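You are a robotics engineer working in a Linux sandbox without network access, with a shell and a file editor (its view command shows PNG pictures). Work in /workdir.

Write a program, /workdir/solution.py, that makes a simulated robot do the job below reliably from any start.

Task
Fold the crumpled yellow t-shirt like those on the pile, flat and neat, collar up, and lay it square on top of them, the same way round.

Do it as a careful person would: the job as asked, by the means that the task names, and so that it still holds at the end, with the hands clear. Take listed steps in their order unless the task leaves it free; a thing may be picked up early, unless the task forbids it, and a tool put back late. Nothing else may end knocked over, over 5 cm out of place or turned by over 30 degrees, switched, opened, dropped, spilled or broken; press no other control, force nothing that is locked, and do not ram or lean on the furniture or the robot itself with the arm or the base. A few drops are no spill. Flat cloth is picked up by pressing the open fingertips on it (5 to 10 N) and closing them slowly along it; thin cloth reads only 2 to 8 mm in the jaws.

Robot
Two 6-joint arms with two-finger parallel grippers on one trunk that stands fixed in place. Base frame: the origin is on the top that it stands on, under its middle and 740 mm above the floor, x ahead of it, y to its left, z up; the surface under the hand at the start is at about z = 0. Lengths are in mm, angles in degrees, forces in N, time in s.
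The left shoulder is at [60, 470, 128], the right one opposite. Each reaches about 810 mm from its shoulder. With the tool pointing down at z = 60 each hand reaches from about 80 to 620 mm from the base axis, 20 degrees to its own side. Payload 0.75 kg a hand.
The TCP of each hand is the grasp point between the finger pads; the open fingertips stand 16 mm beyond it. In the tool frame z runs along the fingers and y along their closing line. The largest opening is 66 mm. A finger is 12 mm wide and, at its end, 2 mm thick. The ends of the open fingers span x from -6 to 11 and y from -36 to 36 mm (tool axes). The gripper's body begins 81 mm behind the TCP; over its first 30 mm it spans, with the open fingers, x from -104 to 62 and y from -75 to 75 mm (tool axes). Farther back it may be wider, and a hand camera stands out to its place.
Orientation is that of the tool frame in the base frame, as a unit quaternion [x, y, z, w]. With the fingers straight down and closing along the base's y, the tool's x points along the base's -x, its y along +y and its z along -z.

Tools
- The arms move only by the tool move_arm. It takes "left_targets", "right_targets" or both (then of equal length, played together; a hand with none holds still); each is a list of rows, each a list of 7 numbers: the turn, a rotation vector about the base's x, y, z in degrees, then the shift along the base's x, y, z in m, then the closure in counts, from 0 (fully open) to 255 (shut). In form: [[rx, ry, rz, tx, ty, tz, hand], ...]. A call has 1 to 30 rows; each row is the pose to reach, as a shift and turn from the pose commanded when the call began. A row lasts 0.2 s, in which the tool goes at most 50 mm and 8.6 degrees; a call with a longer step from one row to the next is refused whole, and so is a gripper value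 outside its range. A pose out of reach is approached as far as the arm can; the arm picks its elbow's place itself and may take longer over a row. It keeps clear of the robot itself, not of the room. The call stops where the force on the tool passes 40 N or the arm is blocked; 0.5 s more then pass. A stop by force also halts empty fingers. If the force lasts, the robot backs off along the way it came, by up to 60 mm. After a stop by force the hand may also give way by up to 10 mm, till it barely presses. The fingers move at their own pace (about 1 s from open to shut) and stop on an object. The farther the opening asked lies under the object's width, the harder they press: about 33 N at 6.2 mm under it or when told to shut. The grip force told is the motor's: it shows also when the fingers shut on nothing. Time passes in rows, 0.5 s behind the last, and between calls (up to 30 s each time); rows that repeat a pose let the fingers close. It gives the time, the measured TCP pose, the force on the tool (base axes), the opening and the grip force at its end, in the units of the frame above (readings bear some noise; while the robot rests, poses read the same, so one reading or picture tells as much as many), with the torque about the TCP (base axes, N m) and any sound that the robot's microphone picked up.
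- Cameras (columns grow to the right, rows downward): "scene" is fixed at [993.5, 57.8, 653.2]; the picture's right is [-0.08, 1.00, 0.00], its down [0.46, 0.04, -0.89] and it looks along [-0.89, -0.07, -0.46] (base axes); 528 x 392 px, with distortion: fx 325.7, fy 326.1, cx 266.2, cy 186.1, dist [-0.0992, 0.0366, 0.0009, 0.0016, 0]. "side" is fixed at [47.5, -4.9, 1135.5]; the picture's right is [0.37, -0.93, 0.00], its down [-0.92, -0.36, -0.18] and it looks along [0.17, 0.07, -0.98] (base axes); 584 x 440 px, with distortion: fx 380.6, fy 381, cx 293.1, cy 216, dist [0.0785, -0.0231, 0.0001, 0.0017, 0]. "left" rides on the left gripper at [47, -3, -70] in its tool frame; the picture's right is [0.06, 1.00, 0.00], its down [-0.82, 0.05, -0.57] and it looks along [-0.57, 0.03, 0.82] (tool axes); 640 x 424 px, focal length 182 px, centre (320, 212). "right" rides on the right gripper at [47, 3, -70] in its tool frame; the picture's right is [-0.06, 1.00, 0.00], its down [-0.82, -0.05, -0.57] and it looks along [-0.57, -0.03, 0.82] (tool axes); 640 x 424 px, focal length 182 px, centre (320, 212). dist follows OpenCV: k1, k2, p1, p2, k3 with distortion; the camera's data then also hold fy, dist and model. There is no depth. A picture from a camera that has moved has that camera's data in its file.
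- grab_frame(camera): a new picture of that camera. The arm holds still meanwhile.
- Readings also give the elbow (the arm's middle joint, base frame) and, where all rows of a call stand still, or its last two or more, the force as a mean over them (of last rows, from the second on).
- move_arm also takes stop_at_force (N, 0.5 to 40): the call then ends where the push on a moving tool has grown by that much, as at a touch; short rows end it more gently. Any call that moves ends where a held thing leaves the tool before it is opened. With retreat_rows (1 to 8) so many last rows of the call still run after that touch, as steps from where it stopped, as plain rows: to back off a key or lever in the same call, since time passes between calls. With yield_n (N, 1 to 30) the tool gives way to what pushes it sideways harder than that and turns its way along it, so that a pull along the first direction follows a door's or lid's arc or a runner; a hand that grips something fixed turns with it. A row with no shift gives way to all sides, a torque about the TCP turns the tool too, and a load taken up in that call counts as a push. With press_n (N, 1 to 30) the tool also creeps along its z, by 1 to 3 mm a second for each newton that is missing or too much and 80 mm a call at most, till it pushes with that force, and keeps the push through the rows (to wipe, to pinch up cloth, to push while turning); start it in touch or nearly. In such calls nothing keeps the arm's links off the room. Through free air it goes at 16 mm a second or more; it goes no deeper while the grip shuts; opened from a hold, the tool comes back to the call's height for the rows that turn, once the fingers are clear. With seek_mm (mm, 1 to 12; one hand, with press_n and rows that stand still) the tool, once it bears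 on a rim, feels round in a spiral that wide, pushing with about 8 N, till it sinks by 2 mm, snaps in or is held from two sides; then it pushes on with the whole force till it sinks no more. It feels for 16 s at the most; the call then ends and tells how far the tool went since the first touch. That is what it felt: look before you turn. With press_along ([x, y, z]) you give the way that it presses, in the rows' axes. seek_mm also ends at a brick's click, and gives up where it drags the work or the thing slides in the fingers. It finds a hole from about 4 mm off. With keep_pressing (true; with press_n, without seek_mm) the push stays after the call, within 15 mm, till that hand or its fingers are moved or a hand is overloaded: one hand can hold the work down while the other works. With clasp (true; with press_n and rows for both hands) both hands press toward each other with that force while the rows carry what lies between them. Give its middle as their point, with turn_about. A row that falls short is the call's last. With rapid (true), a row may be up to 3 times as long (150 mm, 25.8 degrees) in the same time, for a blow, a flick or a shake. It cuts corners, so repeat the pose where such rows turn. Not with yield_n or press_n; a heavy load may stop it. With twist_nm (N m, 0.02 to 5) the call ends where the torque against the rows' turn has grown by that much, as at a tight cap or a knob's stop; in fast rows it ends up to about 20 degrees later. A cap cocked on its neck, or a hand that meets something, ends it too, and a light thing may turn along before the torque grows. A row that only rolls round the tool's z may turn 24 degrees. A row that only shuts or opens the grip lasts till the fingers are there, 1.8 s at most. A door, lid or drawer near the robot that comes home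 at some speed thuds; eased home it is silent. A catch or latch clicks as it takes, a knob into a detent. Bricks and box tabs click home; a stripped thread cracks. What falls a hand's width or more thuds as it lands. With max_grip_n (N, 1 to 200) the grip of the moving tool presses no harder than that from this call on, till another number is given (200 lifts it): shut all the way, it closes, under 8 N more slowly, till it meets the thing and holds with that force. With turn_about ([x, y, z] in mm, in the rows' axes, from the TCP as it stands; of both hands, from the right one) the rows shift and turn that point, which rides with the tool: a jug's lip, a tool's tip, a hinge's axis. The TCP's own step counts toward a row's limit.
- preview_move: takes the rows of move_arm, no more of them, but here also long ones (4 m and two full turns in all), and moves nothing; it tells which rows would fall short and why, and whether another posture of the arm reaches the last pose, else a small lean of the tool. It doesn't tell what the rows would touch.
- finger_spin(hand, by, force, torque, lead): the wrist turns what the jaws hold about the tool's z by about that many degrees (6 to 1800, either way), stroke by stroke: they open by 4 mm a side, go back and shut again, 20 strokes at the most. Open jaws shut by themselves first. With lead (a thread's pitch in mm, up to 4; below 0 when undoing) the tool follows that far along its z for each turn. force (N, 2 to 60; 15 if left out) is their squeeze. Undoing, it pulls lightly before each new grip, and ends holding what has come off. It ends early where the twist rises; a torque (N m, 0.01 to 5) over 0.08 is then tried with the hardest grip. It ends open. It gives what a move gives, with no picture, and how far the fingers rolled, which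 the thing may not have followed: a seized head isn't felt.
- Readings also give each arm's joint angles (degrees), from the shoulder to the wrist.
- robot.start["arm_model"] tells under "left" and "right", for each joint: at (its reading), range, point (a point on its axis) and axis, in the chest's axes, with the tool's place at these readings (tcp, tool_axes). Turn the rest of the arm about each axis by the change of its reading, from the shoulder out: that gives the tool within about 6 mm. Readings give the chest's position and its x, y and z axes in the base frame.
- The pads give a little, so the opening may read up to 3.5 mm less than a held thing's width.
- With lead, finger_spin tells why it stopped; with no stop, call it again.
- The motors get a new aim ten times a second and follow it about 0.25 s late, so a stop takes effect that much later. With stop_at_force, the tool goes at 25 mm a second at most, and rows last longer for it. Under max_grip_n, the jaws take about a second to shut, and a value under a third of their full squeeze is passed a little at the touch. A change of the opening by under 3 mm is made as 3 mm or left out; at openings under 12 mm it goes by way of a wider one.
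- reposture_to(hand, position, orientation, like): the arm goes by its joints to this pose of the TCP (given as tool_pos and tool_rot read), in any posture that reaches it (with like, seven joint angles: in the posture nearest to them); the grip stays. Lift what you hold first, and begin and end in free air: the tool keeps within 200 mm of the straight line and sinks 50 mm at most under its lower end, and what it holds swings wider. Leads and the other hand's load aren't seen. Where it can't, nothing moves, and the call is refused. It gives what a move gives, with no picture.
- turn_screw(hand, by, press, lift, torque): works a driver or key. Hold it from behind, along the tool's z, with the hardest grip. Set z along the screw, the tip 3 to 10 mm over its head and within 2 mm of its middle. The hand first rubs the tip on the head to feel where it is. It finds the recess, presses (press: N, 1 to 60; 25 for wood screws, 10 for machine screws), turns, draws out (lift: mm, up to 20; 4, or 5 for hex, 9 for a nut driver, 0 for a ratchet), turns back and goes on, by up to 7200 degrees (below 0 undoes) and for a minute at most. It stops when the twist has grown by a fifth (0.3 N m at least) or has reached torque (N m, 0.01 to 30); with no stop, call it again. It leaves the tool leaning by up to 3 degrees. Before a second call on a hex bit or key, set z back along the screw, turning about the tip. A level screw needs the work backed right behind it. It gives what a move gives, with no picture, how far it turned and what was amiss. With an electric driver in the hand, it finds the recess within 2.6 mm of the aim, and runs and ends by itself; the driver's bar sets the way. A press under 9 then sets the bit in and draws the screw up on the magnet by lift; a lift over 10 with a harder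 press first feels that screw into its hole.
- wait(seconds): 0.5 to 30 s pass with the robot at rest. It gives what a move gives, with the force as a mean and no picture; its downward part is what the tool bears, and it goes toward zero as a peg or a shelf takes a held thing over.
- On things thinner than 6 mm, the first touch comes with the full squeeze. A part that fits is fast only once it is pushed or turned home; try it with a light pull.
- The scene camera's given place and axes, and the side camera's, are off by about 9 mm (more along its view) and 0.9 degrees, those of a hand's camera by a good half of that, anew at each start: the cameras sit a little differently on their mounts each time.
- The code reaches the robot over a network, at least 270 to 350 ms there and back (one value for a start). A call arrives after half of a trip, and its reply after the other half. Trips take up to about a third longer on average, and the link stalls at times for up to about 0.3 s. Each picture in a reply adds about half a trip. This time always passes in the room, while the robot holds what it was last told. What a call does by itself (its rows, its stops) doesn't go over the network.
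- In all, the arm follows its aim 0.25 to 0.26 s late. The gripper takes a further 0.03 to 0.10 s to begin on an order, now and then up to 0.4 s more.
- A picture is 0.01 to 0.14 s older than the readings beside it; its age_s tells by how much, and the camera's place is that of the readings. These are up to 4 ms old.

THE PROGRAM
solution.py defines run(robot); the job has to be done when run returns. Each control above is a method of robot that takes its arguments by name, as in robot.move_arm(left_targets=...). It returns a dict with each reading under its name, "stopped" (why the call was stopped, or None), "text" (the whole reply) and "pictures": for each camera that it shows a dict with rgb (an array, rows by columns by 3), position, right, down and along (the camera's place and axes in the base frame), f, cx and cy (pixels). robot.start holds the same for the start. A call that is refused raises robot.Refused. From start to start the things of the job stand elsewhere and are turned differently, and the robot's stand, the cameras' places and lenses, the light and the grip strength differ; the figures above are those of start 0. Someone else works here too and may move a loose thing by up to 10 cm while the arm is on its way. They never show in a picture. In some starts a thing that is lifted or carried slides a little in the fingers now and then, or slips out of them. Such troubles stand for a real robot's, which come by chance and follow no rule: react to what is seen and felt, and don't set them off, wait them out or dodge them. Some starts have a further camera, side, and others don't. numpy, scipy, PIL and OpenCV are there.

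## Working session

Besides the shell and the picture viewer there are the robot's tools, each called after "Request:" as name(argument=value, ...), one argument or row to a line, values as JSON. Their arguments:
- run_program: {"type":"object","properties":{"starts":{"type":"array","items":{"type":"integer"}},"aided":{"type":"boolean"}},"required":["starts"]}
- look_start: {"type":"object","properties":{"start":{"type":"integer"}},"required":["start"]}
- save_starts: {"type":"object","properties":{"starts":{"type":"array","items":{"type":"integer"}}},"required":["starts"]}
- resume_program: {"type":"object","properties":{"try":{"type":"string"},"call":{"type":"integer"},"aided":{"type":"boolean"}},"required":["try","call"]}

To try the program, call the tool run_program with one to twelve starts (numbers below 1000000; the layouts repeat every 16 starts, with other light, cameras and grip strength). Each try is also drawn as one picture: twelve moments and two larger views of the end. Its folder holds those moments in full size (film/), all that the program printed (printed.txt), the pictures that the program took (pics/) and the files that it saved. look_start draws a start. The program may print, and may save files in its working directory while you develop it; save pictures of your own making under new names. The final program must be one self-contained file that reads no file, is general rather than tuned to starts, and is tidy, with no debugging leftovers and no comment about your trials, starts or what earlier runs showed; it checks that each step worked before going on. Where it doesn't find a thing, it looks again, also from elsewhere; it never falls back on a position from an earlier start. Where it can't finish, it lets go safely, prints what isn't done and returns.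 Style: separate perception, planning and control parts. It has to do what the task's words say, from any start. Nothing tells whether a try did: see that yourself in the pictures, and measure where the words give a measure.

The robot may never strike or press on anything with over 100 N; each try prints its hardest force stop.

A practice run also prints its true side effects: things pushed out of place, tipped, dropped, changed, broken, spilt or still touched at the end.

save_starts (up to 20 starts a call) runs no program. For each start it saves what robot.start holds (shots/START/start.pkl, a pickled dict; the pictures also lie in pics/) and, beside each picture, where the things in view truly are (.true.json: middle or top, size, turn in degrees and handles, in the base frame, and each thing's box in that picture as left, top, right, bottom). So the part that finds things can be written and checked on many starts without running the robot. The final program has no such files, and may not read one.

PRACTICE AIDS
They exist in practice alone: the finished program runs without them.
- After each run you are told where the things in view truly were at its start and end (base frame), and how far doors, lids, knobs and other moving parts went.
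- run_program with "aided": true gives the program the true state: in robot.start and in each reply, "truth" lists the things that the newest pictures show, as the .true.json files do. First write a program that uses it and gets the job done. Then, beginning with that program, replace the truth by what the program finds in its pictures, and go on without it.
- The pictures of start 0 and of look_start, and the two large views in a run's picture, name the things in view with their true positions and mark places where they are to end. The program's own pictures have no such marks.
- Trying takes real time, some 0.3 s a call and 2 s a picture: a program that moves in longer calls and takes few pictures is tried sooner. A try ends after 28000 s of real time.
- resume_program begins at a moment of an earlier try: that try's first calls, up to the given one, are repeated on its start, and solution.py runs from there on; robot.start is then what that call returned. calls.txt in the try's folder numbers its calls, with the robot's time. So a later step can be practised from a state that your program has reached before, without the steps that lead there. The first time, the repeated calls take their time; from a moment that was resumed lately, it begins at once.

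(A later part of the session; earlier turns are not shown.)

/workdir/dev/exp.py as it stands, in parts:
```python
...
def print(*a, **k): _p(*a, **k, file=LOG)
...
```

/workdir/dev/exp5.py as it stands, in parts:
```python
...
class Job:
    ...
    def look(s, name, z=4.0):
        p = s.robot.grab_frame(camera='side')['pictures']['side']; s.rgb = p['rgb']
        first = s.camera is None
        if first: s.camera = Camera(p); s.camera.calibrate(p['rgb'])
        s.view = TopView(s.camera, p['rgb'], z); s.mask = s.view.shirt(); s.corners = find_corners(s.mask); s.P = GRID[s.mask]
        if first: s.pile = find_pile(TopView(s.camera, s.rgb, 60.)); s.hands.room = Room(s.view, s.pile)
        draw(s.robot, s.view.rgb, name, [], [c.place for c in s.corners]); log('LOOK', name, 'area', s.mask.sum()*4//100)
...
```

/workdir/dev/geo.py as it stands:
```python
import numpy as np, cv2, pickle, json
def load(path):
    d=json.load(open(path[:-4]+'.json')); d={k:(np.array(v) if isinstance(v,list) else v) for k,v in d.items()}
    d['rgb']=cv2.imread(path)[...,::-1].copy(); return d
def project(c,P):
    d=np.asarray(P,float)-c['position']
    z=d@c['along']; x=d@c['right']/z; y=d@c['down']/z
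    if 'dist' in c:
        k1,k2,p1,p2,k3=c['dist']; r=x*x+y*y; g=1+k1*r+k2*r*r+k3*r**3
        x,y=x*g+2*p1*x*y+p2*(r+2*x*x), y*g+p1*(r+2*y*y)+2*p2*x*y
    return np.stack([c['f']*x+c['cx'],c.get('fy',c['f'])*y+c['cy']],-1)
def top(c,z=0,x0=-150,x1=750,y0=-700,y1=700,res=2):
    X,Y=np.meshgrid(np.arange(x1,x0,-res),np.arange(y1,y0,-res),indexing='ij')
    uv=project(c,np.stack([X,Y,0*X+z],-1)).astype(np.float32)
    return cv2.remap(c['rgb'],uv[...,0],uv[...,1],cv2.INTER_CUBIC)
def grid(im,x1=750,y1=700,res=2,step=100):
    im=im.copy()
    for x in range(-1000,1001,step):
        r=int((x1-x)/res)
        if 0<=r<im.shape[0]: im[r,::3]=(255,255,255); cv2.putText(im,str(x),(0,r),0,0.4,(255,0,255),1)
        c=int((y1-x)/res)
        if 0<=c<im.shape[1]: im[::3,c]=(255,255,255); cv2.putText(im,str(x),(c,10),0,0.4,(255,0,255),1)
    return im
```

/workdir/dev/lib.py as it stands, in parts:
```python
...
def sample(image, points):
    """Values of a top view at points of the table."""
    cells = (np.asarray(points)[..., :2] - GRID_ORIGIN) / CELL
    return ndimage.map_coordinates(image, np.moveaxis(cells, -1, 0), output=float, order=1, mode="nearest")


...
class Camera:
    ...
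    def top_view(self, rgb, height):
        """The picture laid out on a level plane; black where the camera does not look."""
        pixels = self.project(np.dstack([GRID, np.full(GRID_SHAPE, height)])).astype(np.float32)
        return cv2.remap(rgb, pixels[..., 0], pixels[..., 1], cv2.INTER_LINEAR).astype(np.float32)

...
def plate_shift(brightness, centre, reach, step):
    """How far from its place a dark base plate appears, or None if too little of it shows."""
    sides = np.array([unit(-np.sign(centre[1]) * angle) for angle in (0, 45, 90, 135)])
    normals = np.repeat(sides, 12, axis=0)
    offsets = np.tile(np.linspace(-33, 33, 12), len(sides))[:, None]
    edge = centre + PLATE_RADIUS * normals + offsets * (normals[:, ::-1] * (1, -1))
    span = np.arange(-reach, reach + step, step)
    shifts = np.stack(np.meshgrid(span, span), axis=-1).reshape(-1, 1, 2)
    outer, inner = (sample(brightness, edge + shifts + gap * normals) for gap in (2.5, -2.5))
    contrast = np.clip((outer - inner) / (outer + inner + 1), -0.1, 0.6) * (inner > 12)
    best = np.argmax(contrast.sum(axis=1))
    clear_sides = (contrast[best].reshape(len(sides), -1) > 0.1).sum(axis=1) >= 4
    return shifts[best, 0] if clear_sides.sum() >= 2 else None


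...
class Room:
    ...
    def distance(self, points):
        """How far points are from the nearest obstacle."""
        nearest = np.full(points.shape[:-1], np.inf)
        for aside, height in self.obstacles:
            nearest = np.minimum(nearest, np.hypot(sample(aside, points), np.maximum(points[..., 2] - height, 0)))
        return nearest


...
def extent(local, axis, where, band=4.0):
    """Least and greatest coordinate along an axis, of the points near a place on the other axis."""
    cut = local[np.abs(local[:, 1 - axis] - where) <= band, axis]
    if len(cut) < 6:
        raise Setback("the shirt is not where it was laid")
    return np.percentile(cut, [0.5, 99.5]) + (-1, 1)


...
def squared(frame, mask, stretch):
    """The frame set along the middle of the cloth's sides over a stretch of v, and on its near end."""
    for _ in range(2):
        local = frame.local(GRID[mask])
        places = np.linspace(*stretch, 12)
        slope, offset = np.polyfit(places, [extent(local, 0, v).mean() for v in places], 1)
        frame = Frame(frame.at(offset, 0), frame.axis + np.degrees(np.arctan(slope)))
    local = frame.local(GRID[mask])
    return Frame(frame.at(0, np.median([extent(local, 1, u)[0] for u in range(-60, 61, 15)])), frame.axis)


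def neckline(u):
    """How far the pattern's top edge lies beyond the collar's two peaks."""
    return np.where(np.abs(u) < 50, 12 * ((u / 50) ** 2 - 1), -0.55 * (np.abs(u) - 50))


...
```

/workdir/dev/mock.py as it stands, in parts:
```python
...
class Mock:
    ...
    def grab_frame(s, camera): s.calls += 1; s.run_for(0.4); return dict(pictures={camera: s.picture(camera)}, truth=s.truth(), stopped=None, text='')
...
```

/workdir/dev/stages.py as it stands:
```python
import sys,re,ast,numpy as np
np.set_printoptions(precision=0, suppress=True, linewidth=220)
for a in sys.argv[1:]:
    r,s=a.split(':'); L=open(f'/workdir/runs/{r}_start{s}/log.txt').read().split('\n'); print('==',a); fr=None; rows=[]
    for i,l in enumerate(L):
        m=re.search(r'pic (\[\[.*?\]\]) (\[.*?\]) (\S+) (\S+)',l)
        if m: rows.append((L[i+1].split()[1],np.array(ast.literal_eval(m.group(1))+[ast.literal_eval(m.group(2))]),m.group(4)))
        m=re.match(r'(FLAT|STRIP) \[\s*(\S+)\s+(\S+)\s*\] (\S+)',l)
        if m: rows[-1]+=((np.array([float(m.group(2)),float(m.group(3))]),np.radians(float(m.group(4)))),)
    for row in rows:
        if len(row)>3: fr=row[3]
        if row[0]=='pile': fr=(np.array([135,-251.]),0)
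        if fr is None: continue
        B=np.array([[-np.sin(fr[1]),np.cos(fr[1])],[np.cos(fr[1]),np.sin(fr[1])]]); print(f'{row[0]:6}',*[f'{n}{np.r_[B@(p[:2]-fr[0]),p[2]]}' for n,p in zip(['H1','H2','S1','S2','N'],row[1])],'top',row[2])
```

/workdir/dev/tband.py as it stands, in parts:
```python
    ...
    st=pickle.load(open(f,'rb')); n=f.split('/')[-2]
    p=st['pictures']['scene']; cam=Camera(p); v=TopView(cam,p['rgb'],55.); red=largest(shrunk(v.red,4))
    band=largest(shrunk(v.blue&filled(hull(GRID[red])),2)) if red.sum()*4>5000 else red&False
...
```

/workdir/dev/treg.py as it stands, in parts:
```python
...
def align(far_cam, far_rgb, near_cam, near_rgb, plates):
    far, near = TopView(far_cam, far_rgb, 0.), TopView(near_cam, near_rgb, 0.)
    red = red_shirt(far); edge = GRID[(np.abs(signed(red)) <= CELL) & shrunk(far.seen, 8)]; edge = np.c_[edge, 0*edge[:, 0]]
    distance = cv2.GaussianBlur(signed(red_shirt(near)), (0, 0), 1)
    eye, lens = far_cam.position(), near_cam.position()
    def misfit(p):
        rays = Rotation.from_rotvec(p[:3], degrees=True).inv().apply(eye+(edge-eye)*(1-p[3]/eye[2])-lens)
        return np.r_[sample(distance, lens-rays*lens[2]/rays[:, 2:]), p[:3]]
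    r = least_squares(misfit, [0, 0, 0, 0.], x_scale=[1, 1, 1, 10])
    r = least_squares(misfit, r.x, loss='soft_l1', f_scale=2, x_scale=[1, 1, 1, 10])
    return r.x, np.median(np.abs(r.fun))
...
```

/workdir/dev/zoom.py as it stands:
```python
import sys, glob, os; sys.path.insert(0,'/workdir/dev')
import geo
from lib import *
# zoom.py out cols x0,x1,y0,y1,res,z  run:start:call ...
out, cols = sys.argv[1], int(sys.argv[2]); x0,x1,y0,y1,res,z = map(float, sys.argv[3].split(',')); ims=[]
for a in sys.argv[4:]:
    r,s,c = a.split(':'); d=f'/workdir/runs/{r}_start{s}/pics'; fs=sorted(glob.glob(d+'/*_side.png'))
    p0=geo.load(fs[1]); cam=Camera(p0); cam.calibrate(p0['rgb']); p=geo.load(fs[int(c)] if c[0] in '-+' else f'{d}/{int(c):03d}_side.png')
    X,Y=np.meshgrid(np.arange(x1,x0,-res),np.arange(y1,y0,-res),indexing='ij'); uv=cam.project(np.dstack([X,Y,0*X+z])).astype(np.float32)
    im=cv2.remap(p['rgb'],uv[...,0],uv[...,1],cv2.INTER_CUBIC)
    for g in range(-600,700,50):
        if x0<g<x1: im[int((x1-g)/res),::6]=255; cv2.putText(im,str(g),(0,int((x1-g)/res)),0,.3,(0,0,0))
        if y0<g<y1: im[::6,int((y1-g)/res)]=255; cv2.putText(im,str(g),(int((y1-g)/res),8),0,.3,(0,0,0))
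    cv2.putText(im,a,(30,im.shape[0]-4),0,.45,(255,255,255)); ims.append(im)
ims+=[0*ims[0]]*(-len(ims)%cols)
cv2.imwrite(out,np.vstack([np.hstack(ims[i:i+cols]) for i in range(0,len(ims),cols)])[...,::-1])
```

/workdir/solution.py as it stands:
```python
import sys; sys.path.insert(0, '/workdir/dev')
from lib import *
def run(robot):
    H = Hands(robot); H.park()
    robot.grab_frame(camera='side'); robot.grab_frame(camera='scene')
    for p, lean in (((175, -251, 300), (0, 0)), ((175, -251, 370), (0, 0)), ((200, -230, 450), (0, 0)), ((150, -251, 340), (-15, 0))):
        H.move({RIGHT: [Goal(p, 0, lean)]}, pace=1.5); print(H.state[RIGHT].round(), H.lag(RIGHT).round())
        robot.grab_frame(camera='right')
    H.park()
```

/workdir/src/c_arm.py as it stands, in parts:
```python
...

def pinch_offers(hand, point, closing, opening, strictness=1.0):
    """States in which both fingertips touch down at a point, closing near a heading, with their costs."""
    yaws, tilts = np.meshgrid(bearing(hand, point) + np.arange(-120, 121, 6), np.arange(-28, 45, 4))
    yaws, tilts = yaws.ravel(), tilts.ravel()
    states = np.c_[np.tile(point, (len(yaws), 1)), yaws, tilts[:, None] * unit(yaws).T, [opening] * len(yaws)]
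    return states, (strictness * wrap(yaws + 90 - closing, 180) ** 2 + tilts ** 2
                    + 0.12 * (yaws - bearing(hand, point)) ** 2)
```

```bash
cd /workdir && cat dev/exp4.py; grep -n "def drape" -A14 dev/exp3.py; grep -n "drape(" dev/exp3.py runs/009_start4/solution.py; grep -h "FLAT" runs/009_start*/log.txt runs/011_start*/log.txt; grep -h "STRIP\|RESULT\|VARIANT" runs/011_start*/log.txt
```

```text
import sys; sys.path.insert(0, '/workdir/dev')
from exp3 import *
def run(robot):
    s = Job(Logged(robot)); H = s.hands; s.look('strip', 8)
    fr = squared(BED, s.mask, (40, 370)); uv = fr.local(s.P); L = np.percentile(uv[:, 1], 99.8)
    vc = L-220; e = extent(uv, 0, vc); us = {RIGHT: e[0]+30, LEFT: e[1]-30}; width = 54
    spec = {h: (fr.at(us[h], vc), fr.axis) for h in HANDS}
    G = cheapest({h: pinch_offers(h, np.r_[p, 25], a, width, 2) for h, (p, a) in spec.items()}, {}, H.room)
    H.move({h: [Goal((*g[:2], 85), g[YAW], g[LEAN], width), Goal((*g[:2], 22), rows=2)] for h, g in G.items()}, pace=2)
    def tell(n): log(n, *[(H.lag(h), H.reply[h+'_wrist_force'], H.width(h)) for h in HANDS])
    tell('hover'); H.move({h: [Goal((*g[:2], 2), rows=2), Goal(), Goal()] for h, g in G.items()}); tell('z2')
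    c = 255*(1-width/66); still = lambda c: [0, 0, 0, 0, 0, 0, c]
    H.reply = s.robot.move_arm(left_targets=[still(c)]*4, right_targets=[still(c)]*4, press_n=7, press_along=[0, 0, -1]); tell('pressed'); log(H.reply['text']); s.snap(LEFT, RIGHT)
    rows = [still(k) for k in np.linspace(c, 255, 9)[1:]]+[still(255)]
    H.reply = s.robot.move_arm(left_targets=rows, right_targets=rows, press_n=7, press_along=[0, 0, -1]); tell('shut'); log(H.reply['text'])
    for h in HANDS: H.state[h][OPENING] = H.wanted[h][OPENING] = 0
    s.snap(LEFT, RIGHT)
    at = lambda f, h, v, z: (*f.at(us[h], v), z)
    H.move({h: [Goal(at(fr, h, vc, 60))] for h in HANDS}); tell('up'); log(H.reply['text'])
    pf = Frame((300, 60), fr.axis); top = 0
    H.move({h: [Goal(at(fr, h, vc, 240)), Goal(at(pf, h, 160, top+240))] for h in HANDS}); s.snap('scene'); tell('hang')
    H.move({h: [Goal(at(pf, h, 150, top+195)), Goal(at(pf, h, 85, top+180)), Goal(at(pf, h, -92, top+40)), Goal(at(pf, h, -110, top+14))] for h in HANDS}); s.snap('scene')
    s.release(width=30); H.park(); s.look('pile', top+13); s.snap('scene')
37:    def drape(s, span, fr, drop, travel, yaws=None, land=14):
38-        H = s.hands; at = lambda h, v, z, d=span: (*fr.at(fr.side(h)*d/2, v), z)
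39-        mid = (H.place(LEFT)+H.place(RIGHT))[:2]/2; now = heading(H.place(LEFT)-H.place(RIGHT))-90; turn = wrap(fr.axis-now, 180)
40-        up = Frame((mid+fr.at(0, travel))/2, fr.axis-turn/2)
41-        yaws = yaws or {h: 0.8*bearing(h, at(h, travel/2, 0)) for h in HANDS}
42-        H.move({h: [Goal((*up.at(up.side(h)*(span-16)/2, 0), 0.68*(drop+40)), (yaws[h]+H.wanted[h][YAW])/2, (0, 0)), Goal(at(h, travel, drop+40), yaws[h])] for h in HANDS}, pace=1.4)
43-        log('  stretch', round(span), 'lag', H.lag(LEFT), H.lag(RIGHT), 'lean', H.state[LEFT][LEAN], H.state[RIGHT][LEAN])
44-        if not all(H.holds(h) for h in HANDS): raise Setback('lost')
45-        H.move({h: [Goal(at(h, travel, drop+10)), Goal(at(h, 0.8*travel, 0.9*drop)), Goal(at(h, 0.12*travel, 60)), Goal(at(h, 0, land))] for h in HANDS})
46-        if not all(H.holds(h) for h in HANDS): raise Setback('lost')
47-    def sep(s): return length(s.hands.place(LEFT)[:2]-s.hands.place(RIGHT)[:2])
48-    def unfold(s):
49-        H = s.hands; state = 'heap'; s.look('heap'); swaps = 0; SHOW = Frame((495, 130), 180)
50-        for step in range(9):
51-            if s.robot.t > TMAX: return False
dev/exp3.py:37:    def drape(s, span, fr, drop, travel, yaws=None, land=14):
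dev/exp3.py:60:                    s.drape(s.sep()-10, Frame(BED.at(0, 10), BED.axis), 410, 355, {h: H.wanted[h][YAW]+turn for h in HANDS}, 8); s.release(); H.park(); s.look('hem')
dev/exp3.py:66:                        s.drape(s.sep()+6, SHOW, 330, 305); state = 'draped'; swaps = 0; s.look('draped')
dev/exp3.py:75:                    s.drape(s.sep()+4, SHOW, 330, 305); swaps += 1; s.look('apex')
runs/009_start4/solution.py:37:    def drape(s, span, fr, drop, travel, yaws=None, land=14):
runs/009_start4/solution.py:60:                    s.drape(s.sep()-10, Frame(BED.at(0, 10), BED.axis), 410, 355, {h: H.wanted[h][YAW]+turn for h in HANDS}, 8); s.release(); H.park(); s.look('hem')
runs/009_start4/solution.py:66:                        s.drape(s.sep()+6, SHOW, 330, 305); state = 'draped'; swaps = 0; s.look('draped')
runs/009_start4/solution.py:75:                    s.drape(s.sep()+4, SHOW, 330, 305); swaps += 1; s.look('apex')
FLAT [128.  26.] 20 W [-150.  147.] L 380.0 u -182.0 191.0 print 27.284467533145335
FLAT [127.  32.] 19 W [-154.  147.] L 391.0 u -198.0 199.0 print 21.27885044895097
FLAT [131.  10.] 24 W [-152.  138.] L 395.0 u -198.0 193.0 print 27.909653083527036
FLAT [127.  31.] 16 W [-155.  152.] L 391.0 u -200.0 195.0 print 18.56804979499945
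FLAT [127.  29.] 20 W [-145.  151.] L 390.0 u -202.0 207.0 print 26.269195131230525
FLAT [125.  23.] 23 W [-150.  152.] [-154.  159.] L 380.0 u -198.0 180.0 print 22.643407180332606 neck 22
FLAT [120.  18.] 24 W [-149.  149.] [-155.  155.] L 417.0 u -210.0 184.0 print 9.924655457089262 neck 20
FLAT [119.  24.] 21 W [-142.  141.] [-152.  150.] L 418.0 u -202.0 192.0 print 16.24238400002525 neck 10
FLAT [121.  25.] 23 W [-140.  135.] [-154.  145.] L 419.0 u -197.0 201.0 print 21.700184229178305 neck 24
FLAT [118.  21.] 23 W [-154.  152.] [-159.  158.] L 411.0 u -223.0 184.0 print None neck 17
FLAT [124.  19.] 29 W [-140.  143.] [-151.  160.] L 399.0 u -207.0 168.0 print 22.534617531013577 neck 24
FLAT [117.  25.] 15 W [-148.  144.] [-156.  154.] L 399.0 u -180.0 215.0 print 12.915782206746835 neck 12
FLAT [114.  20.] 28 W [-137.  137.] [-151.  151.] L 420.0 u -234.0 164.0 print 26.33362683370312 neck None
FLAT [121.  23.] 25 W [-146.  146.] [-149.  145.] L 399.0 u -211.0 179.0 print 26.190284614202884 neck 24
FLAT [121.  13.] 30 W [-152.  149.] [-157.  152.] L 405.0 u -200.0 153.0 print 21.9616442571984 neck 27
FLAT [115.  13.] 23 W [-146.  151.] [-153.  161.] L 390.0 u -200.0 183.0 print 22.28345636298421 neck 24
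VARIANT stretch 8 over 10 tw 44 inset 28 hw 54
VARIANT stretch 0 over 0 tw 34 inset 28 hw 66
STRIP [115.  16.] 23 [-87.  79.] [-84.  85.] [-84.  86.] [-80.  85.] [-89.  85.] 416.0 neck [-26. 416.]
RESULT [  4. -21.] 5 [211. 228.] 0.9
VARIANT stretch 8 over 0 tw 34 inset 42 hw 66
STRIP [112.  20.] 27 [-67.  72.] [-72.  71.] [-74.  71.] [-76.  78.] [-75.  77.] 427.0 neck [-12. 427.]
RESULT [-9. -8.] -4 [171. 228.] 0.9
VARIANT stretch 16 over 0 tw 34 inset 28 hw 54
STRIP [142.  21.] 24 [-89.  91.] [-88.  87.] [-88.  86.] [-84.  85.] [-78.  83.] 421.0 neck [  0. 421.]
RESULT [  1. -28.] 6 [212. 227.] 0.93
VARIANT stretch 0 over 0 tw 44 inset 42 hw 54
STRIP [124.  30.] 21 [-91.  93.] [-82.  87.] [-79.  72.] [-81.  80.] [-79.  89.] 424.0 neck [ -4. 424.]
RESULT [ -1. -24.] -3 [200. 232.] 0.89
VARIANT stretch 8 over 0 tw 44 inset 28 hw 66
STRIP [124.   7.] 27 [-83.  84.] [-86.  85.] [-87.  87.] [-85.  86.] [-87.  88.] 430.0 neck [ -0. 430.]
RESULT [  3. -25.] -1 [198. 226.] 0.9
VARIANT stretch 16 over 0 tw 44 inset 42 hw 66
STRIP [145.  11.] 29 [-90.  88.] [-89.  90.] [-91.  92.] [-93.  91.] [-91.  93.] 419.0 neck [ 22. 419.]
RESULT [  1. -18.] 4 [205. 238.] 0.89
VARIANT stretch 0 over 10 tw 34 inset 28 hw 54
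STRIP [109.  22.] 16 [-85.  91.] [-88.  91.] [-90.  87.] [-91.  88.] [-89.  98.] 429.0 neck [ -0. 429.]
RESULT [ -3. -14.] 1 [224. 225.] 0.89
VARIANT stretch 8 over 10 tw 34 inset 42 hw 54
STRIP [109.  31.] 29 [-90.  81.] [-85.  88.] [-78.  83.] [-82.  80.] [-81.  82.] 432.0 neck [ -6. 432.]
RESULT [ -3. -28.] -3 [183. 220.] 0.91
VARIANT stretch 16 over 10 tw 34 inset 28 hw 66
STRIP [125.  12.] 26 [-91.  92.] [-90.  92.] [-89.  88.] [-90.  89.] [-90.  93.] 434.0 neck [ -6. 434.]
RESULT [  3. -23.] 0 [210. 224.] 0.92
VARIANT stretch 0 over 10 tw 44 inset 42 hw 66
STRIP [110.   9.] 31 [-70.  87.] [-74.  78.] [-76.  61.] [-69.  81.] [-75.  79.] 426.0 neck [ -2. 426.]
RESULT [-17. -21.] -7 [162. 234.] 0.91
VARIANT stretch 16 over 10 tw 44 inset 42 hw 54
STRIP [117.   8.] 24 [-91.  86.] [-90.  92.] [-90.  91.] [-93.  93.] [-100.   98.] 424.0 neck [ -2. 424.]
RESULT [  0. -10.] 5 [223. 235.] 0.86
```

```bash
cd /workdir && rm -f view/*.png; python3 dev/zoom.py view/a.png 6 50,590,-90,310,1.5,8 $(for s in 18 19 20 21 22 23 24 25 26 27 29; do echo 011:$s:-2; done); python3 dev/stages.py 011:18 011:20 011:21 011:25 011:27
```

```text
== 011:18
hem    H1[153.  24.   2.] H2[-128.   11.    6.] S1[-162.  263.    1.] S2[147. 262.   1.] N[  0. 368.   2.] top 29.0
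right  H1[128.  31.   2.] H2[-35.   1.   7.] S1[ 42. 334.   1.] S2[138. 282.   1.] N[-30. 400.  17.] top 27.0
strip  H1[32.  2.  6.] H2[-16.  13.   5.] S1[ 51. 345.   1.] S2[-32. 332.  18.] N[-26. 406.  17.] top 28.0
pile   H1[60. 54. 70.] H2[-48.  55.  66.] S1[32. 39. 69.] S2[37. 44. 77.] N[-12.  83.  64.] top 96.0
== 011:20
hem    H1[144.  -7.  12.] H2[-141.   -8.    5.] S1[-152.  317.    1.] S2[167. 299.   1.] N[  3. 393.   2.] top 38.0
right  H1[112. -12.   6.] H2[-37.  33.  10.] S1[ 32. 352.   3.] S2[167. 291.   1.] N[  5. 414.   6.] top 36.0
strip  H1[ 61. -17.   2.] H2[-11.  16.   2.] S1[ 57. 341.   1.] S2[-34. 321.  16.] N[ -4. 413.   2.] top 31.0
pile   H1[118.  18.  18.] H2[-82.  23.  72.] S1[10. 44. 66.] S2[-16.   2.  78.] N[20. 75. 64.] top 102.0
== 011:21
hem    H1[137.  -7.   8.] H2[-115.   -1.    2.] S1[-171.  278.    1.] S2[178. 297.   1.] N[ -2. 407.   8.] top 34.0
right  H1[132.  -5.   7.] H2[-10.  21.   2.] S1[ 10. 344.   1.] S2[180. 311.   1.] N[-16. 413.   2.] top 34.0
strip  H1[73. -7.  2.] H2[-9.  7. 11.] S1[ 37. 343.   1.] S2[-29. 335.   6.] N[ -7. 418.   2.] top 37.0
pile   H1[98. 26. 72.] H2[-73.  20.  72.] S1[17. 28. 65.] S2[-28.  24.  83.] N[-24.  90.  72.] top 111.0
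== 011:25
hem    H1[126.  41.   7.] H2[-121.   -7.    2.] S1[-228.  314.    1.] S2[113. 297.   1.] N[ -9. 393.   4.] top 31.0
right  H1[96. 27.  5.] H2[-48.   6.   6.] S1[ 21. 342.   1.] S2[113. 294.   1.] N[-14. 417.   2.] top 31.0
strip  H1[41.  5.  2.] H2[-33.   7.   7.] S1[ 39. 342.   1.] S2[-50. 319.   7.] N[-16. 423.   2.] top 30.0
pile   H1[78. 54. 79.] H2[-48.  21.  64.] S1[30. 17. 71.] S2[-54. -17.  96.] N[-25.  72.  64.] top 107.0
== 011:27
hem    H1[140.  18.   2.] H2[-137.  -20.   12.] S1[-174.  328.   21.] S2[128. 321.   1.] N[  2. 393.   2.] top 46.0
right  H1[132.  -0.   2.] H2[-51. -10.   2.] S1[ 25. 331.   1.] S2[132. 320.   1.] N[-15. 414.   2.] top 34.0
strip  H1[35. -6.  5.] H2[11.  1.  2.] S1[ 74. 337.   1.] S2[-44. 339.   5.] N[ -2. 417.   2.] top 37.0
pile   H1[-21.  17.  70.] H2[-22.  34.  67.] S1[38. 28. 63.] S2[-76.   1.  81.] N[-41.  81.  64.] top 105.0
```

View /workdir/view/a.png

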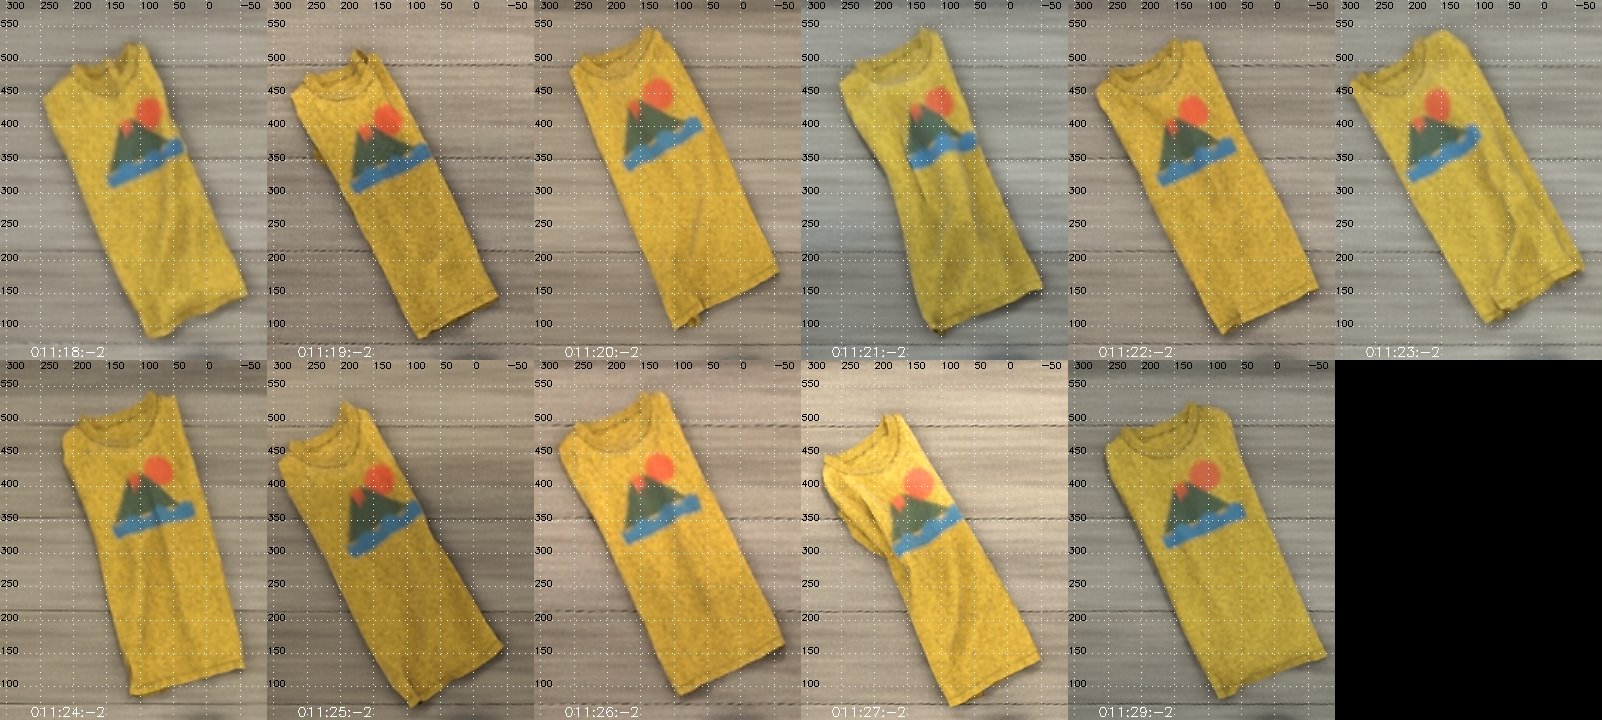

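```bash
cd /workdir && mkdir -p dev/old/src1 && cp src/*.py dev/old/src1/ && rm src/*.py && cat > src/a_head.py <<'EOF'
"""Folds the crumpled yellow t-shirt and lays it on the pile of folded ones.

The shirt is hung from a corner, opened out between the two hands and draped flat by its hem. Its
sides are tucked under, and the strip is lifted at its middle and laid, doubled, on the pile.
Every stage is checked in a picture, and a shirt that comes out badly is spread and folded anew.

Lengths are in mm and angles in degrees, in the robot's base frame.
"""

from collections import namedtuple
from itertools import permutations, zip_longest

import cv2
import numpy as np
from scipy import ndimage
from scipy.optimize import least_squares
from scipy.spatial.distance import cdist
from scipy.spatial.transform import Rotation

LEFT, RIGHT = "left", "right"
HANDS = (LEFT, RIGHT)
SIDE = {LEFT: 1, RIGHT: -1}


class Setback(Exception):
    """A step did not go as planned."""


def unit(degrees):
    return np.array([np.cos(np.radians(degrees)), np.sin(np.radians(degrees))])


def heading(vector):
    return float(np.degrees(np.arctan2(vector[1], vector[0])))


def wrap(degrees, period=360):
    return (degrees + period / 2) % period - period / 2


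def length(vectors):
    return np.linalg.norm(vectors, axis=-1)


class Frame:
    """A place on the table: v runs along the heading axis, u to the left of it."""

    def __init__(self, origin, axis):
        self.origin, self.axis = np.asarray(origin, float), axis
        self.basis = np.array([unit(axis + 90), unit(axis)])

    def at(self, u, v):
        return self.origin + np.stack(np.broadcast_arrays(u, v), axis=-1) @ self.basis

    def local(self, points):
        return (points - self.origin) @ self.basis.T

    def side(self, hand):
        """Sign of u on a hand's side."""
        return np.sign(self.basis[0, 1]) * SIDE[hand]


EOF
cat > src/b_see.py <<'EOF'
# ======================================================================================
# Perception: the table as seen from above
# ======================================================================================

CELL = 2.0
GRID_ORIGIN, GRID_SHAPE = np.array([-100.0, -620.0]), (380, 650)
GRID = GRID_ORIGIN + CELL * np.stack(np.indices(GRID_SHAPE), axis=-1)
BASE_PLATES, PLATE_RADIUS = np.array([[60.0, 470], [60.0, -470]]), 103.0


def disc(radius):
    cells = int(round(radius / CELL))
    return (np.hypot(*np.ogrid[-cells:cells + 1, -cells:cells + 1]) <= cells + 0.3).astype(np.uint8)


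def grown(mask, radius):
    return cv2.dilate(mask.astype(np.uint8), disc(radius)) > 0


def shrunk(mask, radius):
    return cv2.erode(mask.astype(np.uint8), disc(radius)) > 0


def area(mask):
    return mask.sum() * CELL ** 2


def distances(mask):
    """How far each cell is from a mask."""
    return CELL * ndimage.distance_transform_edt(~mask)


def largest(mask):
    labels, _ = ndimage.label(mask)
    return labels == 1 + np.argmax(np.bincount(labels.ravel(), minlength=2)[1:])


def filled(points):
    """Mask of the cells inside the convex hull of some points."""
    mask = np.zeros(GRID_SHAPE, np.uint8)
    if len(points):
        cells = np.round((np.asarray(points) - GRID_ORIGIN) / CELL).astype(np.int32)
        cv2.fillConvexPoly(mask, cv2.convexHull(cells[:, ::-1].copy()), 1)
    return mask > 0


def sample(image, points):
    """Values of a top view at points of the table."""
    cells = (np.asarray(points)[..., :2] - GRID_ORIGIN) / CELL
    return ndimage.map_coordinates(image, np.moveaxis(cells, -1, 0), output=float, order=1, mode="nearest")


def outline(mask):
    """Evenly spaced points round a mask."""
    contours, _ = cv2.findContours(mask.astype(np.uint8), cv2.RETR_EXTERNAL, cv2.CHAIN_APPROX_NONE)
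    points = GRID_ORIGIN + CELL * max(contours, key=len)[:, 0, ::-1]
    points = ndimage.gaussian_filter1d(points, 1.0, axis=0, mode="wrap")
    closed = np.r_[points, points[:1]]
    along = np.r_[0, np.cumsum(length(np.diff(closed, axis=0)))]
    return np.transpose([np.interp(np.arange(0, along[-1], CELL), along, column) for column in closed.T])


class Photo:
    """A picture, with a correction (turn, shift) of its camera's stated mounting."""

    def __init__(self, picture):
        self.data = picture
        self.correction = np.zeros(6)

    def position(self):
        return np.asarray(self.data["position"]) + self.correction[3:]

    def project(self, points, correction):
        data = self.data
        axes = Rotation.from_rotvec(correction[:3], degrees=True).apply([data["right"], data["down"], data["along"]])
        seen = (points - np.asarray(data["position"]) - correction[3:]) @ axes.T
        x, y = np.moveaxis(seen[..., :2] / np.maximum(seen[..., 2:], 1.0), -1, 0)
        k1, k2, p1, p2, k3 = data.get("dist", np.zeros(5))
        r2 = np.minimum(x * x + y * y, 1.5)
        gain = 1 + r2 * (k1 + r2 * (k2 + r2 * k3))
        x, y = x * gain + 2 * p1 * x * y + p2 * (r2 + 2 * x * x), y * gain + p1 * (r2 + 2 * y * y) + 2 * p2 * x * y
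        return np.stack([data["cx"] + data["f"] * x, data["cy"] + data.get("fy", data["f"]) * y], axis=-1)

    def laid_out(self, height):
        """The picture laid out on a level plane; black where the camera does not look."""
        pixels = self.project(np.dstack([GRID, np.full(GRID_SHAPE, height)]), self.correction).astype(np.float32)
        return cv2.remap(self.data["rgb"], pixels[..., 0], pixels[..., 1], cv2.INTER_LINEAR).astype(np.float32)

    def calibrate(self):
        """Corrects a fixed camera's mounting until the arms' octagonal base plates appear where they are."""
        marks = np.array([[*centre + (50, -50 * np.sign(centre[1])), 4.0] for centre in BASE_PLATES])
        for reach, step in ((40, 2.0), (5, 0.5)):
            brightness = self.laid_out(4.0).mean(axis=2)
            shifts = [plate_shift(brightness, centre, reach, step) for centre in BASE_PLATES]
            found = [index for index, shift in enumerate(shifts) if shift is not None]
            if not found:
                return
            pixels = self.project(np.array([marks[index] + (*shifts[index], 0) for index in found]), self.correction)
            self.correction = least_squares(
                lambda trial: np.r_[3 * (self.project(marks[found], trial) - pixels).ravel(),
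                                    trial / (0.55, 0.55, 0.55, 5, 5, 9)], self.correction).x


def plate_shift(brightness, centre, reach, step):
    """How far from its place a dark base plate appears, or None if too little of it shows."""
    sides = np.array([unit(-np.sign(centre[1]) * angle) for angle in (0, 45, 90, 135)])
    normals = np.repeat(sides, 12, axis=0)
    offsets = np.tile(np.linspace(-33, 33, 12), len(sides))[:, None]
    edge = centre + PLATE_RADIUS * normals + offsets * (normals[:, ::-1] * (1, -1))
    span = np.arange(-reach, reach + step, step)
    shifts = np.stack(np.meshgrid(span, span), axis=-1).reshape(-1, 1, 2)
    outer, inner = (sample(brightness, edge + shifts + gap * normals) for gap in (2.5, -2.5))
    contrast = np.clip((outer - inner) / (outer + inner + 1), -0.1, 0.6) * (inner > 12)
    best = np.argmax(contrast.sum(axis=1))
    clear_sides = (contrast[best].reshape(len(sides), -1) > 0.1).sum(axis=1) >= 4
    return shifts[best, 0] if clear_sides.sum() >= 2 else None


class TopView:
    """Colours of a photo laid out at a height, measured against the table's so that the light does not matter."""

    TABLE_MIDDLE = filled([(180, -140), (610, -140), (610, 520), (180, 520)])

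    def __init__(self, photo, height):
        self.rgb = photo.laid_out(height)
        self.seen = shrunk(self.rgb.sum(axis=2) > 0, 4)
        logs = np.log(cv2.GaussianBlur(self.rgb, (0, 0), 0.7) + 4)
        features = np.dstack([logs[..., 0] - logs[..., 1], logs[..., 2] - logs[..., 1], logs[..., 1]])
        table = features[self.seen & self.TABLE_MIDDLE]
        if not len(table):
            raise Setback("the table is not in view")
        table = table[(table[:, 1] > np.percentile(table[:, 1], 75) - 0.3)
                      & (table[:, 2] > np.percentile(table[:, 2], 75) - 0.6)]
        red, blue, self.light = np.moveaxis(features - np.median(table, axis=0), -1, 0)
        seed = self.seen & (blue < -0.5) & (red < -0.26 * blue) & (red > -0.15)
        self.yellow = self.seen & grown(shrunk(seed, 2), 6) & (blue < -0.33) & (red < 0.06 - 0.3 * blue)
        self.wood = self.seen & (np.abs(red) < 0.08) & (np.abs(blue) < 0.13)
        self.red = self.seen & (red > 0.3) & (red > -0.7 * blue)
        self.blue = self.seen & (red < -0.22) & (blue > 0.05) & (self.light > -0.5)
        self.green = self.seen & (red < -0.08) & (blue < 0.02) & (self.light < -0.25)
        self.dark = self.seen & (self.light < -0.4) & (blue > 0.0) & (red < 0.1) & ~self.blue

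    def fabric(self, colour):
        """The plain fabric of the largest shirt of a colour."""
        return getattr(self, colour) & largest(grown(shrunk(getattr(self, colour), 2), 12))

    def garment(self, colour):
        """That shirt with its print."""
        fabric = self.fabric(colour)
        printed = grown(shrunk(self.red | self.blue | self.green, 2), 10) & shrunk(filled(GRID[fabric]), 2)
        return largest(ndimage.binary_fill_holes(shrunk(grown(fabric | printed, 2), 2)))


class Room:
    """What the hands must keep off: the wall behind the table and the things that stand on the table."""

    WALL_HEIGHT, THING_HEIGHT = 240.0, 100.0

    def __init__(self, view=None):
        self.obstacles = []
        if view is None:
            return
        x = GRID[..., 0]
        table = filled(GRID[largest(shrunk(view.wood & (view.light > -0.7), 6))])
        shades = np.median(view.light[:, table.any(axis=0)], axis=1)
        wall = x[np.argmin(np.gradient(shades) * (x[:, 0] > x[table].max() - 50)), 0]
        things = table & ~view.wood & ~view.dark & ~grown(view.garment("yellow"), 14) & ~grown(view.garment("red"), 30)
        things = grown(shrunk(things & (x > PLATE_RADIUS + BASE_PLATES[0, 0]), 16), 16)
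        self.obstacles = [(distances(mask), height)
                          for mask, height in ((x > wall, self.WALL_HEIGHT), (things, self.THING_HEIGHT)) if mask.any()]

    def distance(self, points):
        """How far points are from the nearest obstacle."""
        nearest = np.full(points.shape[:-1], np.inf)
        for aside, height in self.obstacles:
            nearest = np.minimum(nearest, np.hypot(sample(aside, points), np.maximum(points[..., 2] - height, 0)))
        return nearest


EOF
cat > src/c_shape.py <<'EOF'
# ======================================================================================
# Perception: shirts
# ======================================================================================

# The shirt's pattern: u runs across from its middle line, v along from its hem.
HALF_WIDTH, SHIRT_LENGTH, COLLAR_PEAK = 156.0, 424.0, 50.0


def neckline(u):
    """How far the pattern's top edge lies beyond the collar's two peaks."""
    return np.where(np.abs(u) < COLLAR_PEAK, 12 * ((u / COLLAR_PEAK) ** 2 - 1), -0.55 * (np.abs(u) - COLLAR_PEAK))


class Spot:
    """A place on the cloth's edge, the heading into the cloth, and the share of a disc round it that is cloth."""

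    def __init__(self, place, inward, share=0.5):
        self.place, self.inward, self.share = np.asarray(place, float), inward, share

    def inset(self, depth):
        return self.place + depth * unit(self.inward)


class Shirt:
    """A shirt's shape in a top view."""

    CORNER_RADIUS = 32

    def __init__(self, view, colour):
        self.view, self.mask = view, view.garment(colour)
        if area(self.mask) < 8000:
            raise Setback(f"the {colour} shirt is not in view")
        self.points, self.border = GRID[self.mask], outline(self.mask)

    def corner_at(self, place):
        near = self.points[length(self.points - place) < self.CORNER_RADIUS]
        return Spot(place, heading(near.mean(axis=0) - place), len(near) / disc(self.CORNER_RADIUS).sum())

    def corners(self):
        """The tips of the outline."""
        kernel = disc(self.CORNER_RADIUS).astype(np.float32)
        share = sample(cv2.filter2D(self.mask.astype(np.float32), -1, kernel / kernel.sum()), self.border)
        tips = (share == ndimage.minimum_filter1d(share, 31, mode="wrap")) & (share < max(0.42, share.min() + 0.02))
        return [self.corner_at(place) for place in self.border[tips]]

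    def cut(self, frame, axis, where):
        local = frame.local(self.points)
        line = local[np.abs(local[:, 1 - axis] - where) <= 4, axis]
        if len(line) < 6:
            raise Setback("the shirt is not where it was laid")
        return np.percentile(line, [0.5, 99.5]) + (-1, 1)

    def sides(self, frame, v):
        """Least and greatest u of the cloth at a v."""
        return self.cut(frame, 0, v)

    def ends(self, frame, u):
        """Least and greatest v of the cloth at a u."""
        return self.cut(frame, 1, u)

    def squared(self, frame, first, last):
        """The frame set along the middle of the cloth's sides over a stretch of v, and on its near end."""
        places = np.linspace(first, last, 12)
        for _ in range(2):
            slope, offset = np.polyfit(places, [self.sides(frame, v).mean() for v in places], 1)
            frame = Frame(frame.at(offset, 0), frame.axis + np.degrees(np.arctan(slope)))
        return Frame(frame.at(0, np.median([self.ends(frame, u)[0] for u in range(-45, 46, 15)])), frame.axis)

    def collar_heading(self):
        """Heading from the print's blue band past its green mountain to the collar; None if they do not show."""
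        band = largest(shrunk(self.view.blue & self.mask, 2))
        if area(band) < 300:
            return None
        points, mountain = GRID[band], self.view.green & self.mask & grown(band, 40)
        across = np.linalg.eigh(np.cov(points.T))[1][:, 0]
        ahead = GRID[mountain if mountain.any() else self.mask].mean(axis=0) - points.mean(axis=0)
        return heading(across * np.sign(across @ ahead))

    def shows_print(self):
        return area(shrunk((self.view.red | self.view.blue | self.view.green) & shrunk(self.mask, 6), 2)) > 600

    def neck(self, frame, side=0):
        """Where the neckline fits the cloth's far end: midway between the collar's peaks, or the peak on one side."""
        border, places = frame.local(self.border), np.arange(-170.0, 171, 2)
        border = border[border[:, 1] > border[:, 1].max() - 110]
        far = np.array([border[np.abs(border[:, 0] - u) < 1.5, 1].max(initial=-999) for u in places])
        fits = []
        for middle in places[np.abs(places) < 50]:
            near = np.abs(places - middle - 54 * side) <= (44 if side else 72)
            u = places[near] - middle
            for slope in np.linspace(-0.3, 0.3, 21):
                rest = far[near] - neckline(u) - slope * (u - side * COLLAR_PEAK)
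                level = np.median(rest)
                fits.append((np.minimum(np.abs(rest - level), 8).mean(), middle + side * COLLAR_PEAK, level))
        misfit, u, v = min(fits)
        if misfit > 3.4:
            raise Setback("the collar does not show at the shirt's far end")
        return np.array([u, v])

    def is_hem(self, first, second):
        """Whether the edge between two points, the first on the left, is straight and has a row of stitches."""
        half = length(first - second) / 2
        frame = Frame((first + second) / 2, heading(first - second) - 90)
        across, depths = np.linspace(30 - half, half - 30, 40), np.arange(-30.0, 70)
        across = across[sample(grown(self.view.dark, 8).astype(np.float32), frame.at(across, 5)) < 0.5]
        cloth = sample(self.mask.astype(np.float32), frame.at(across[:, None], depths)) > 0.5
        if len(across) < 20 or cloth[:, 50:].mean() < 0.95 or cloth[:, :10].mean() > 0.05:
            return False
        edge = depths[np.argmax(cloth, axis=1)]
        smooth = np.polyval(np.polyfit(across, edge, 2), across)
        shades = sample(self.view.light, frame.at(across[:, None], smooth[:, None] + np.arange(4, 31)))
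        shades = np.median(shades, axis=0)
        stitches = max(min(shades[:row - 2].max(), shades[row + 5:].max()) - shades[row] for row in range(5, 13))
        return np.percentile(np.abs(edge - smooth), 95) < 3.5 and stitches > 0.02

    def hem(self):
        """The two corners of the hem, or None."""
        pairs = [(first, second) for first, second in permutations(self.corners(), 2)
                 if 278 < length(first.place - second.place) < 335 and self.is_hem(first.place, second.place)]
        return min(pairs, key=lambda pair: pair[0].share + pair[1].share, default=None)

    def lower_edge(self, frame):
        """The two far corners of a shirt draped from the frame's origin, if it lies as wide as its body; or None."""
        local = frame.local(self.points)
        if local[:, 1].max() < 265:
            return None
        sides = np.array([self.sides(frame, v) for v in (150, 200, 250)])
        if np.abs(np.ptp(sides, axis=1) - 2 * HALF_WIDTH + 4).max() > 28:
            return None
        ends = [self.ends(frame, sides.mean() + u)[1] for u in (-100, 0, 100)]
        if min(ends) < 265 or np.ptp(ends) > 45:
            return None
        return [self.corner_at(self.points[np.argmax(local @ (side, 1) * (local[:, 1] > 200))]) for side in (-1, 1)]


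class Packet:
    """A folded shirt on the pile: its frame lies in its middle and points to its collar."""

    def __init__(self, shirt, top):
        self.shirt, self.top = shirt, top
        axis = shirt.collar_heading()
        if axis is None:
            raise Setback("the print does not show on top of the pile")
        frame = Frame(shirt.points.mean(axis=0), axis)
        reach = 0.3 * np.ptp(frame.local(shirt.points)[:, 1])
        frame = shirt.squared(frame, -reach, reach)
        low, high = np.percentile(frame.local(shirt.points), [0.2, 99.8], axis=0)
        self.frame, self.size = Frame(frame.at(*(low + high) / 2), frame.axis), high - low + CELL

    def covers(self, place, margin):
        return bool(np.all(np.abs(self.frame.local(place)) < self.size / 2 + margin))


def top_of_pile(overview, closeup, colour):
    """The packet of a colour, from a fixed camera that shows some of it and a hand's camera right above it.

    The hand's camera is turned, and the packet raised, until the fabric's edges agree in both pictures."""
    far, near = TopView(overview, 0.0), TopView(closeup, 0.0).fabric(colour)
    edge = far.fabric(colour)
    edge = GRID[grown(edge, 2) & ~shrunk(edge, 2) & shrunk(far.seen, 8)]
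    if area(near) < 8000 or not len(edge):
        raise Setback(f"the {colour} shirt does not show on the pile")
    outside = cv2.GaussianBlur(distances(near) - distances(~near), (0, 0), 1)
    eye, lens = overview.position(), closeup.position()

    def misfit(guess):
        points = eye + (np.c_[edge, np.zeros(len(edge))] - eye) * (1 - guess[3] / eye[2])
        rays = Rotation.from_rotvec(guess[:3], degrees=True).inv().apply(points - lens)
        return np.r_[sample(outside, lens - rays * lens[2] / rays[:, 2:]), guess[:3]]

    fit = least_squares(misfit, np.zeros(4), x_scale=(1, 1, 1, 10))
    fit = least_squares(misfit, fit.x, x_scale=(1, 1, 1, 10), loss="soft_l1", f_scale=2)
    if np.median(np.abs(fit.fun)) > 4:
        raise Setback(f"the two pictures of the {colour} shirt do not agree")
    closeup.correction[:3] = fit.x[:3]
    # The outline lies about half a folded shirt's thickness under the top.
    return Packet(Shirt(TopView(closeup, fit.x[3] + 4), colour), top=fit.x[3] + 14)


class Eyes:
    """Takes the pictures. A fixed camera is calibrated by its first one."""

    def __init__(self, robot):
        self.robot = robot
        self.fixed = [name for name in ("side", "scene") if name in robot.start["pictures"]]
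        self.corrections = {}

    def photo(self, name):
        photo = Photo(self.robot.grab_frame(camera=name)["pictures"][name])
        if name in self.corrections:
            photo.correction = self.corrections[name]
        elif name in self.fixed:
            photo.calibrate()
            self.corrections[name] = photo.correction
        return photo

    def search(self, colour, height):
        """The first photo that shows a shirt of a colour, and the shirt in it."""
        for name in (*self.fixed, *HANDS):
            try:
                photo = self.photo(name)
                return photo, Shirt(TopView(photo, height), colour)
            except Setback:
                continue
        raise Setback(f"no camera shows the {colour} shirt")

    def shirt(self, height=4.0):
        return self.search("yellow", height)[1]


EOF
python3 - <<'EOF'
s=open('/workdir/dev/old/src1/c_arm.py').read().lstrip('\n')
s=s.replace('''def pinch_offers(hand, point, closing, opening, strictness=1.0):''','''def pinch_offers(hand, point, closing, opening, strictness):''')
open('/workdir/src/d_arm.py','w').write(s.rstrip('\n')+'\n\n\n')
EOF
tail -12 src/d_arm.py
```

```text
    return cheapest(offers, resting, room)


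def pinch_offers(hand, point, closing, opening, strictness):
    """States in which both fingertips touch down at a point, closing near a heading, with their costs."""
    yaws, tilts = np.meshgrid(bearing(hand, point) + np.arange(-120, 121, 6), np.arange(-28, 45, 4))
    yaws, tilts = yaws.ravel(), tilts.ravel()
    states = np.c_[np.tile(point, (len(yaws), 1)), yaws, tilts[:, None] * unit(yaws).T, [opening] * len(yaws)]
    return states, (strictness * wrap(yaws + 90 - closing, 180) ** 2 + tilts ** 2
                    + 0.12 * (yaws - bearing(hand, point)) ** 2)
```

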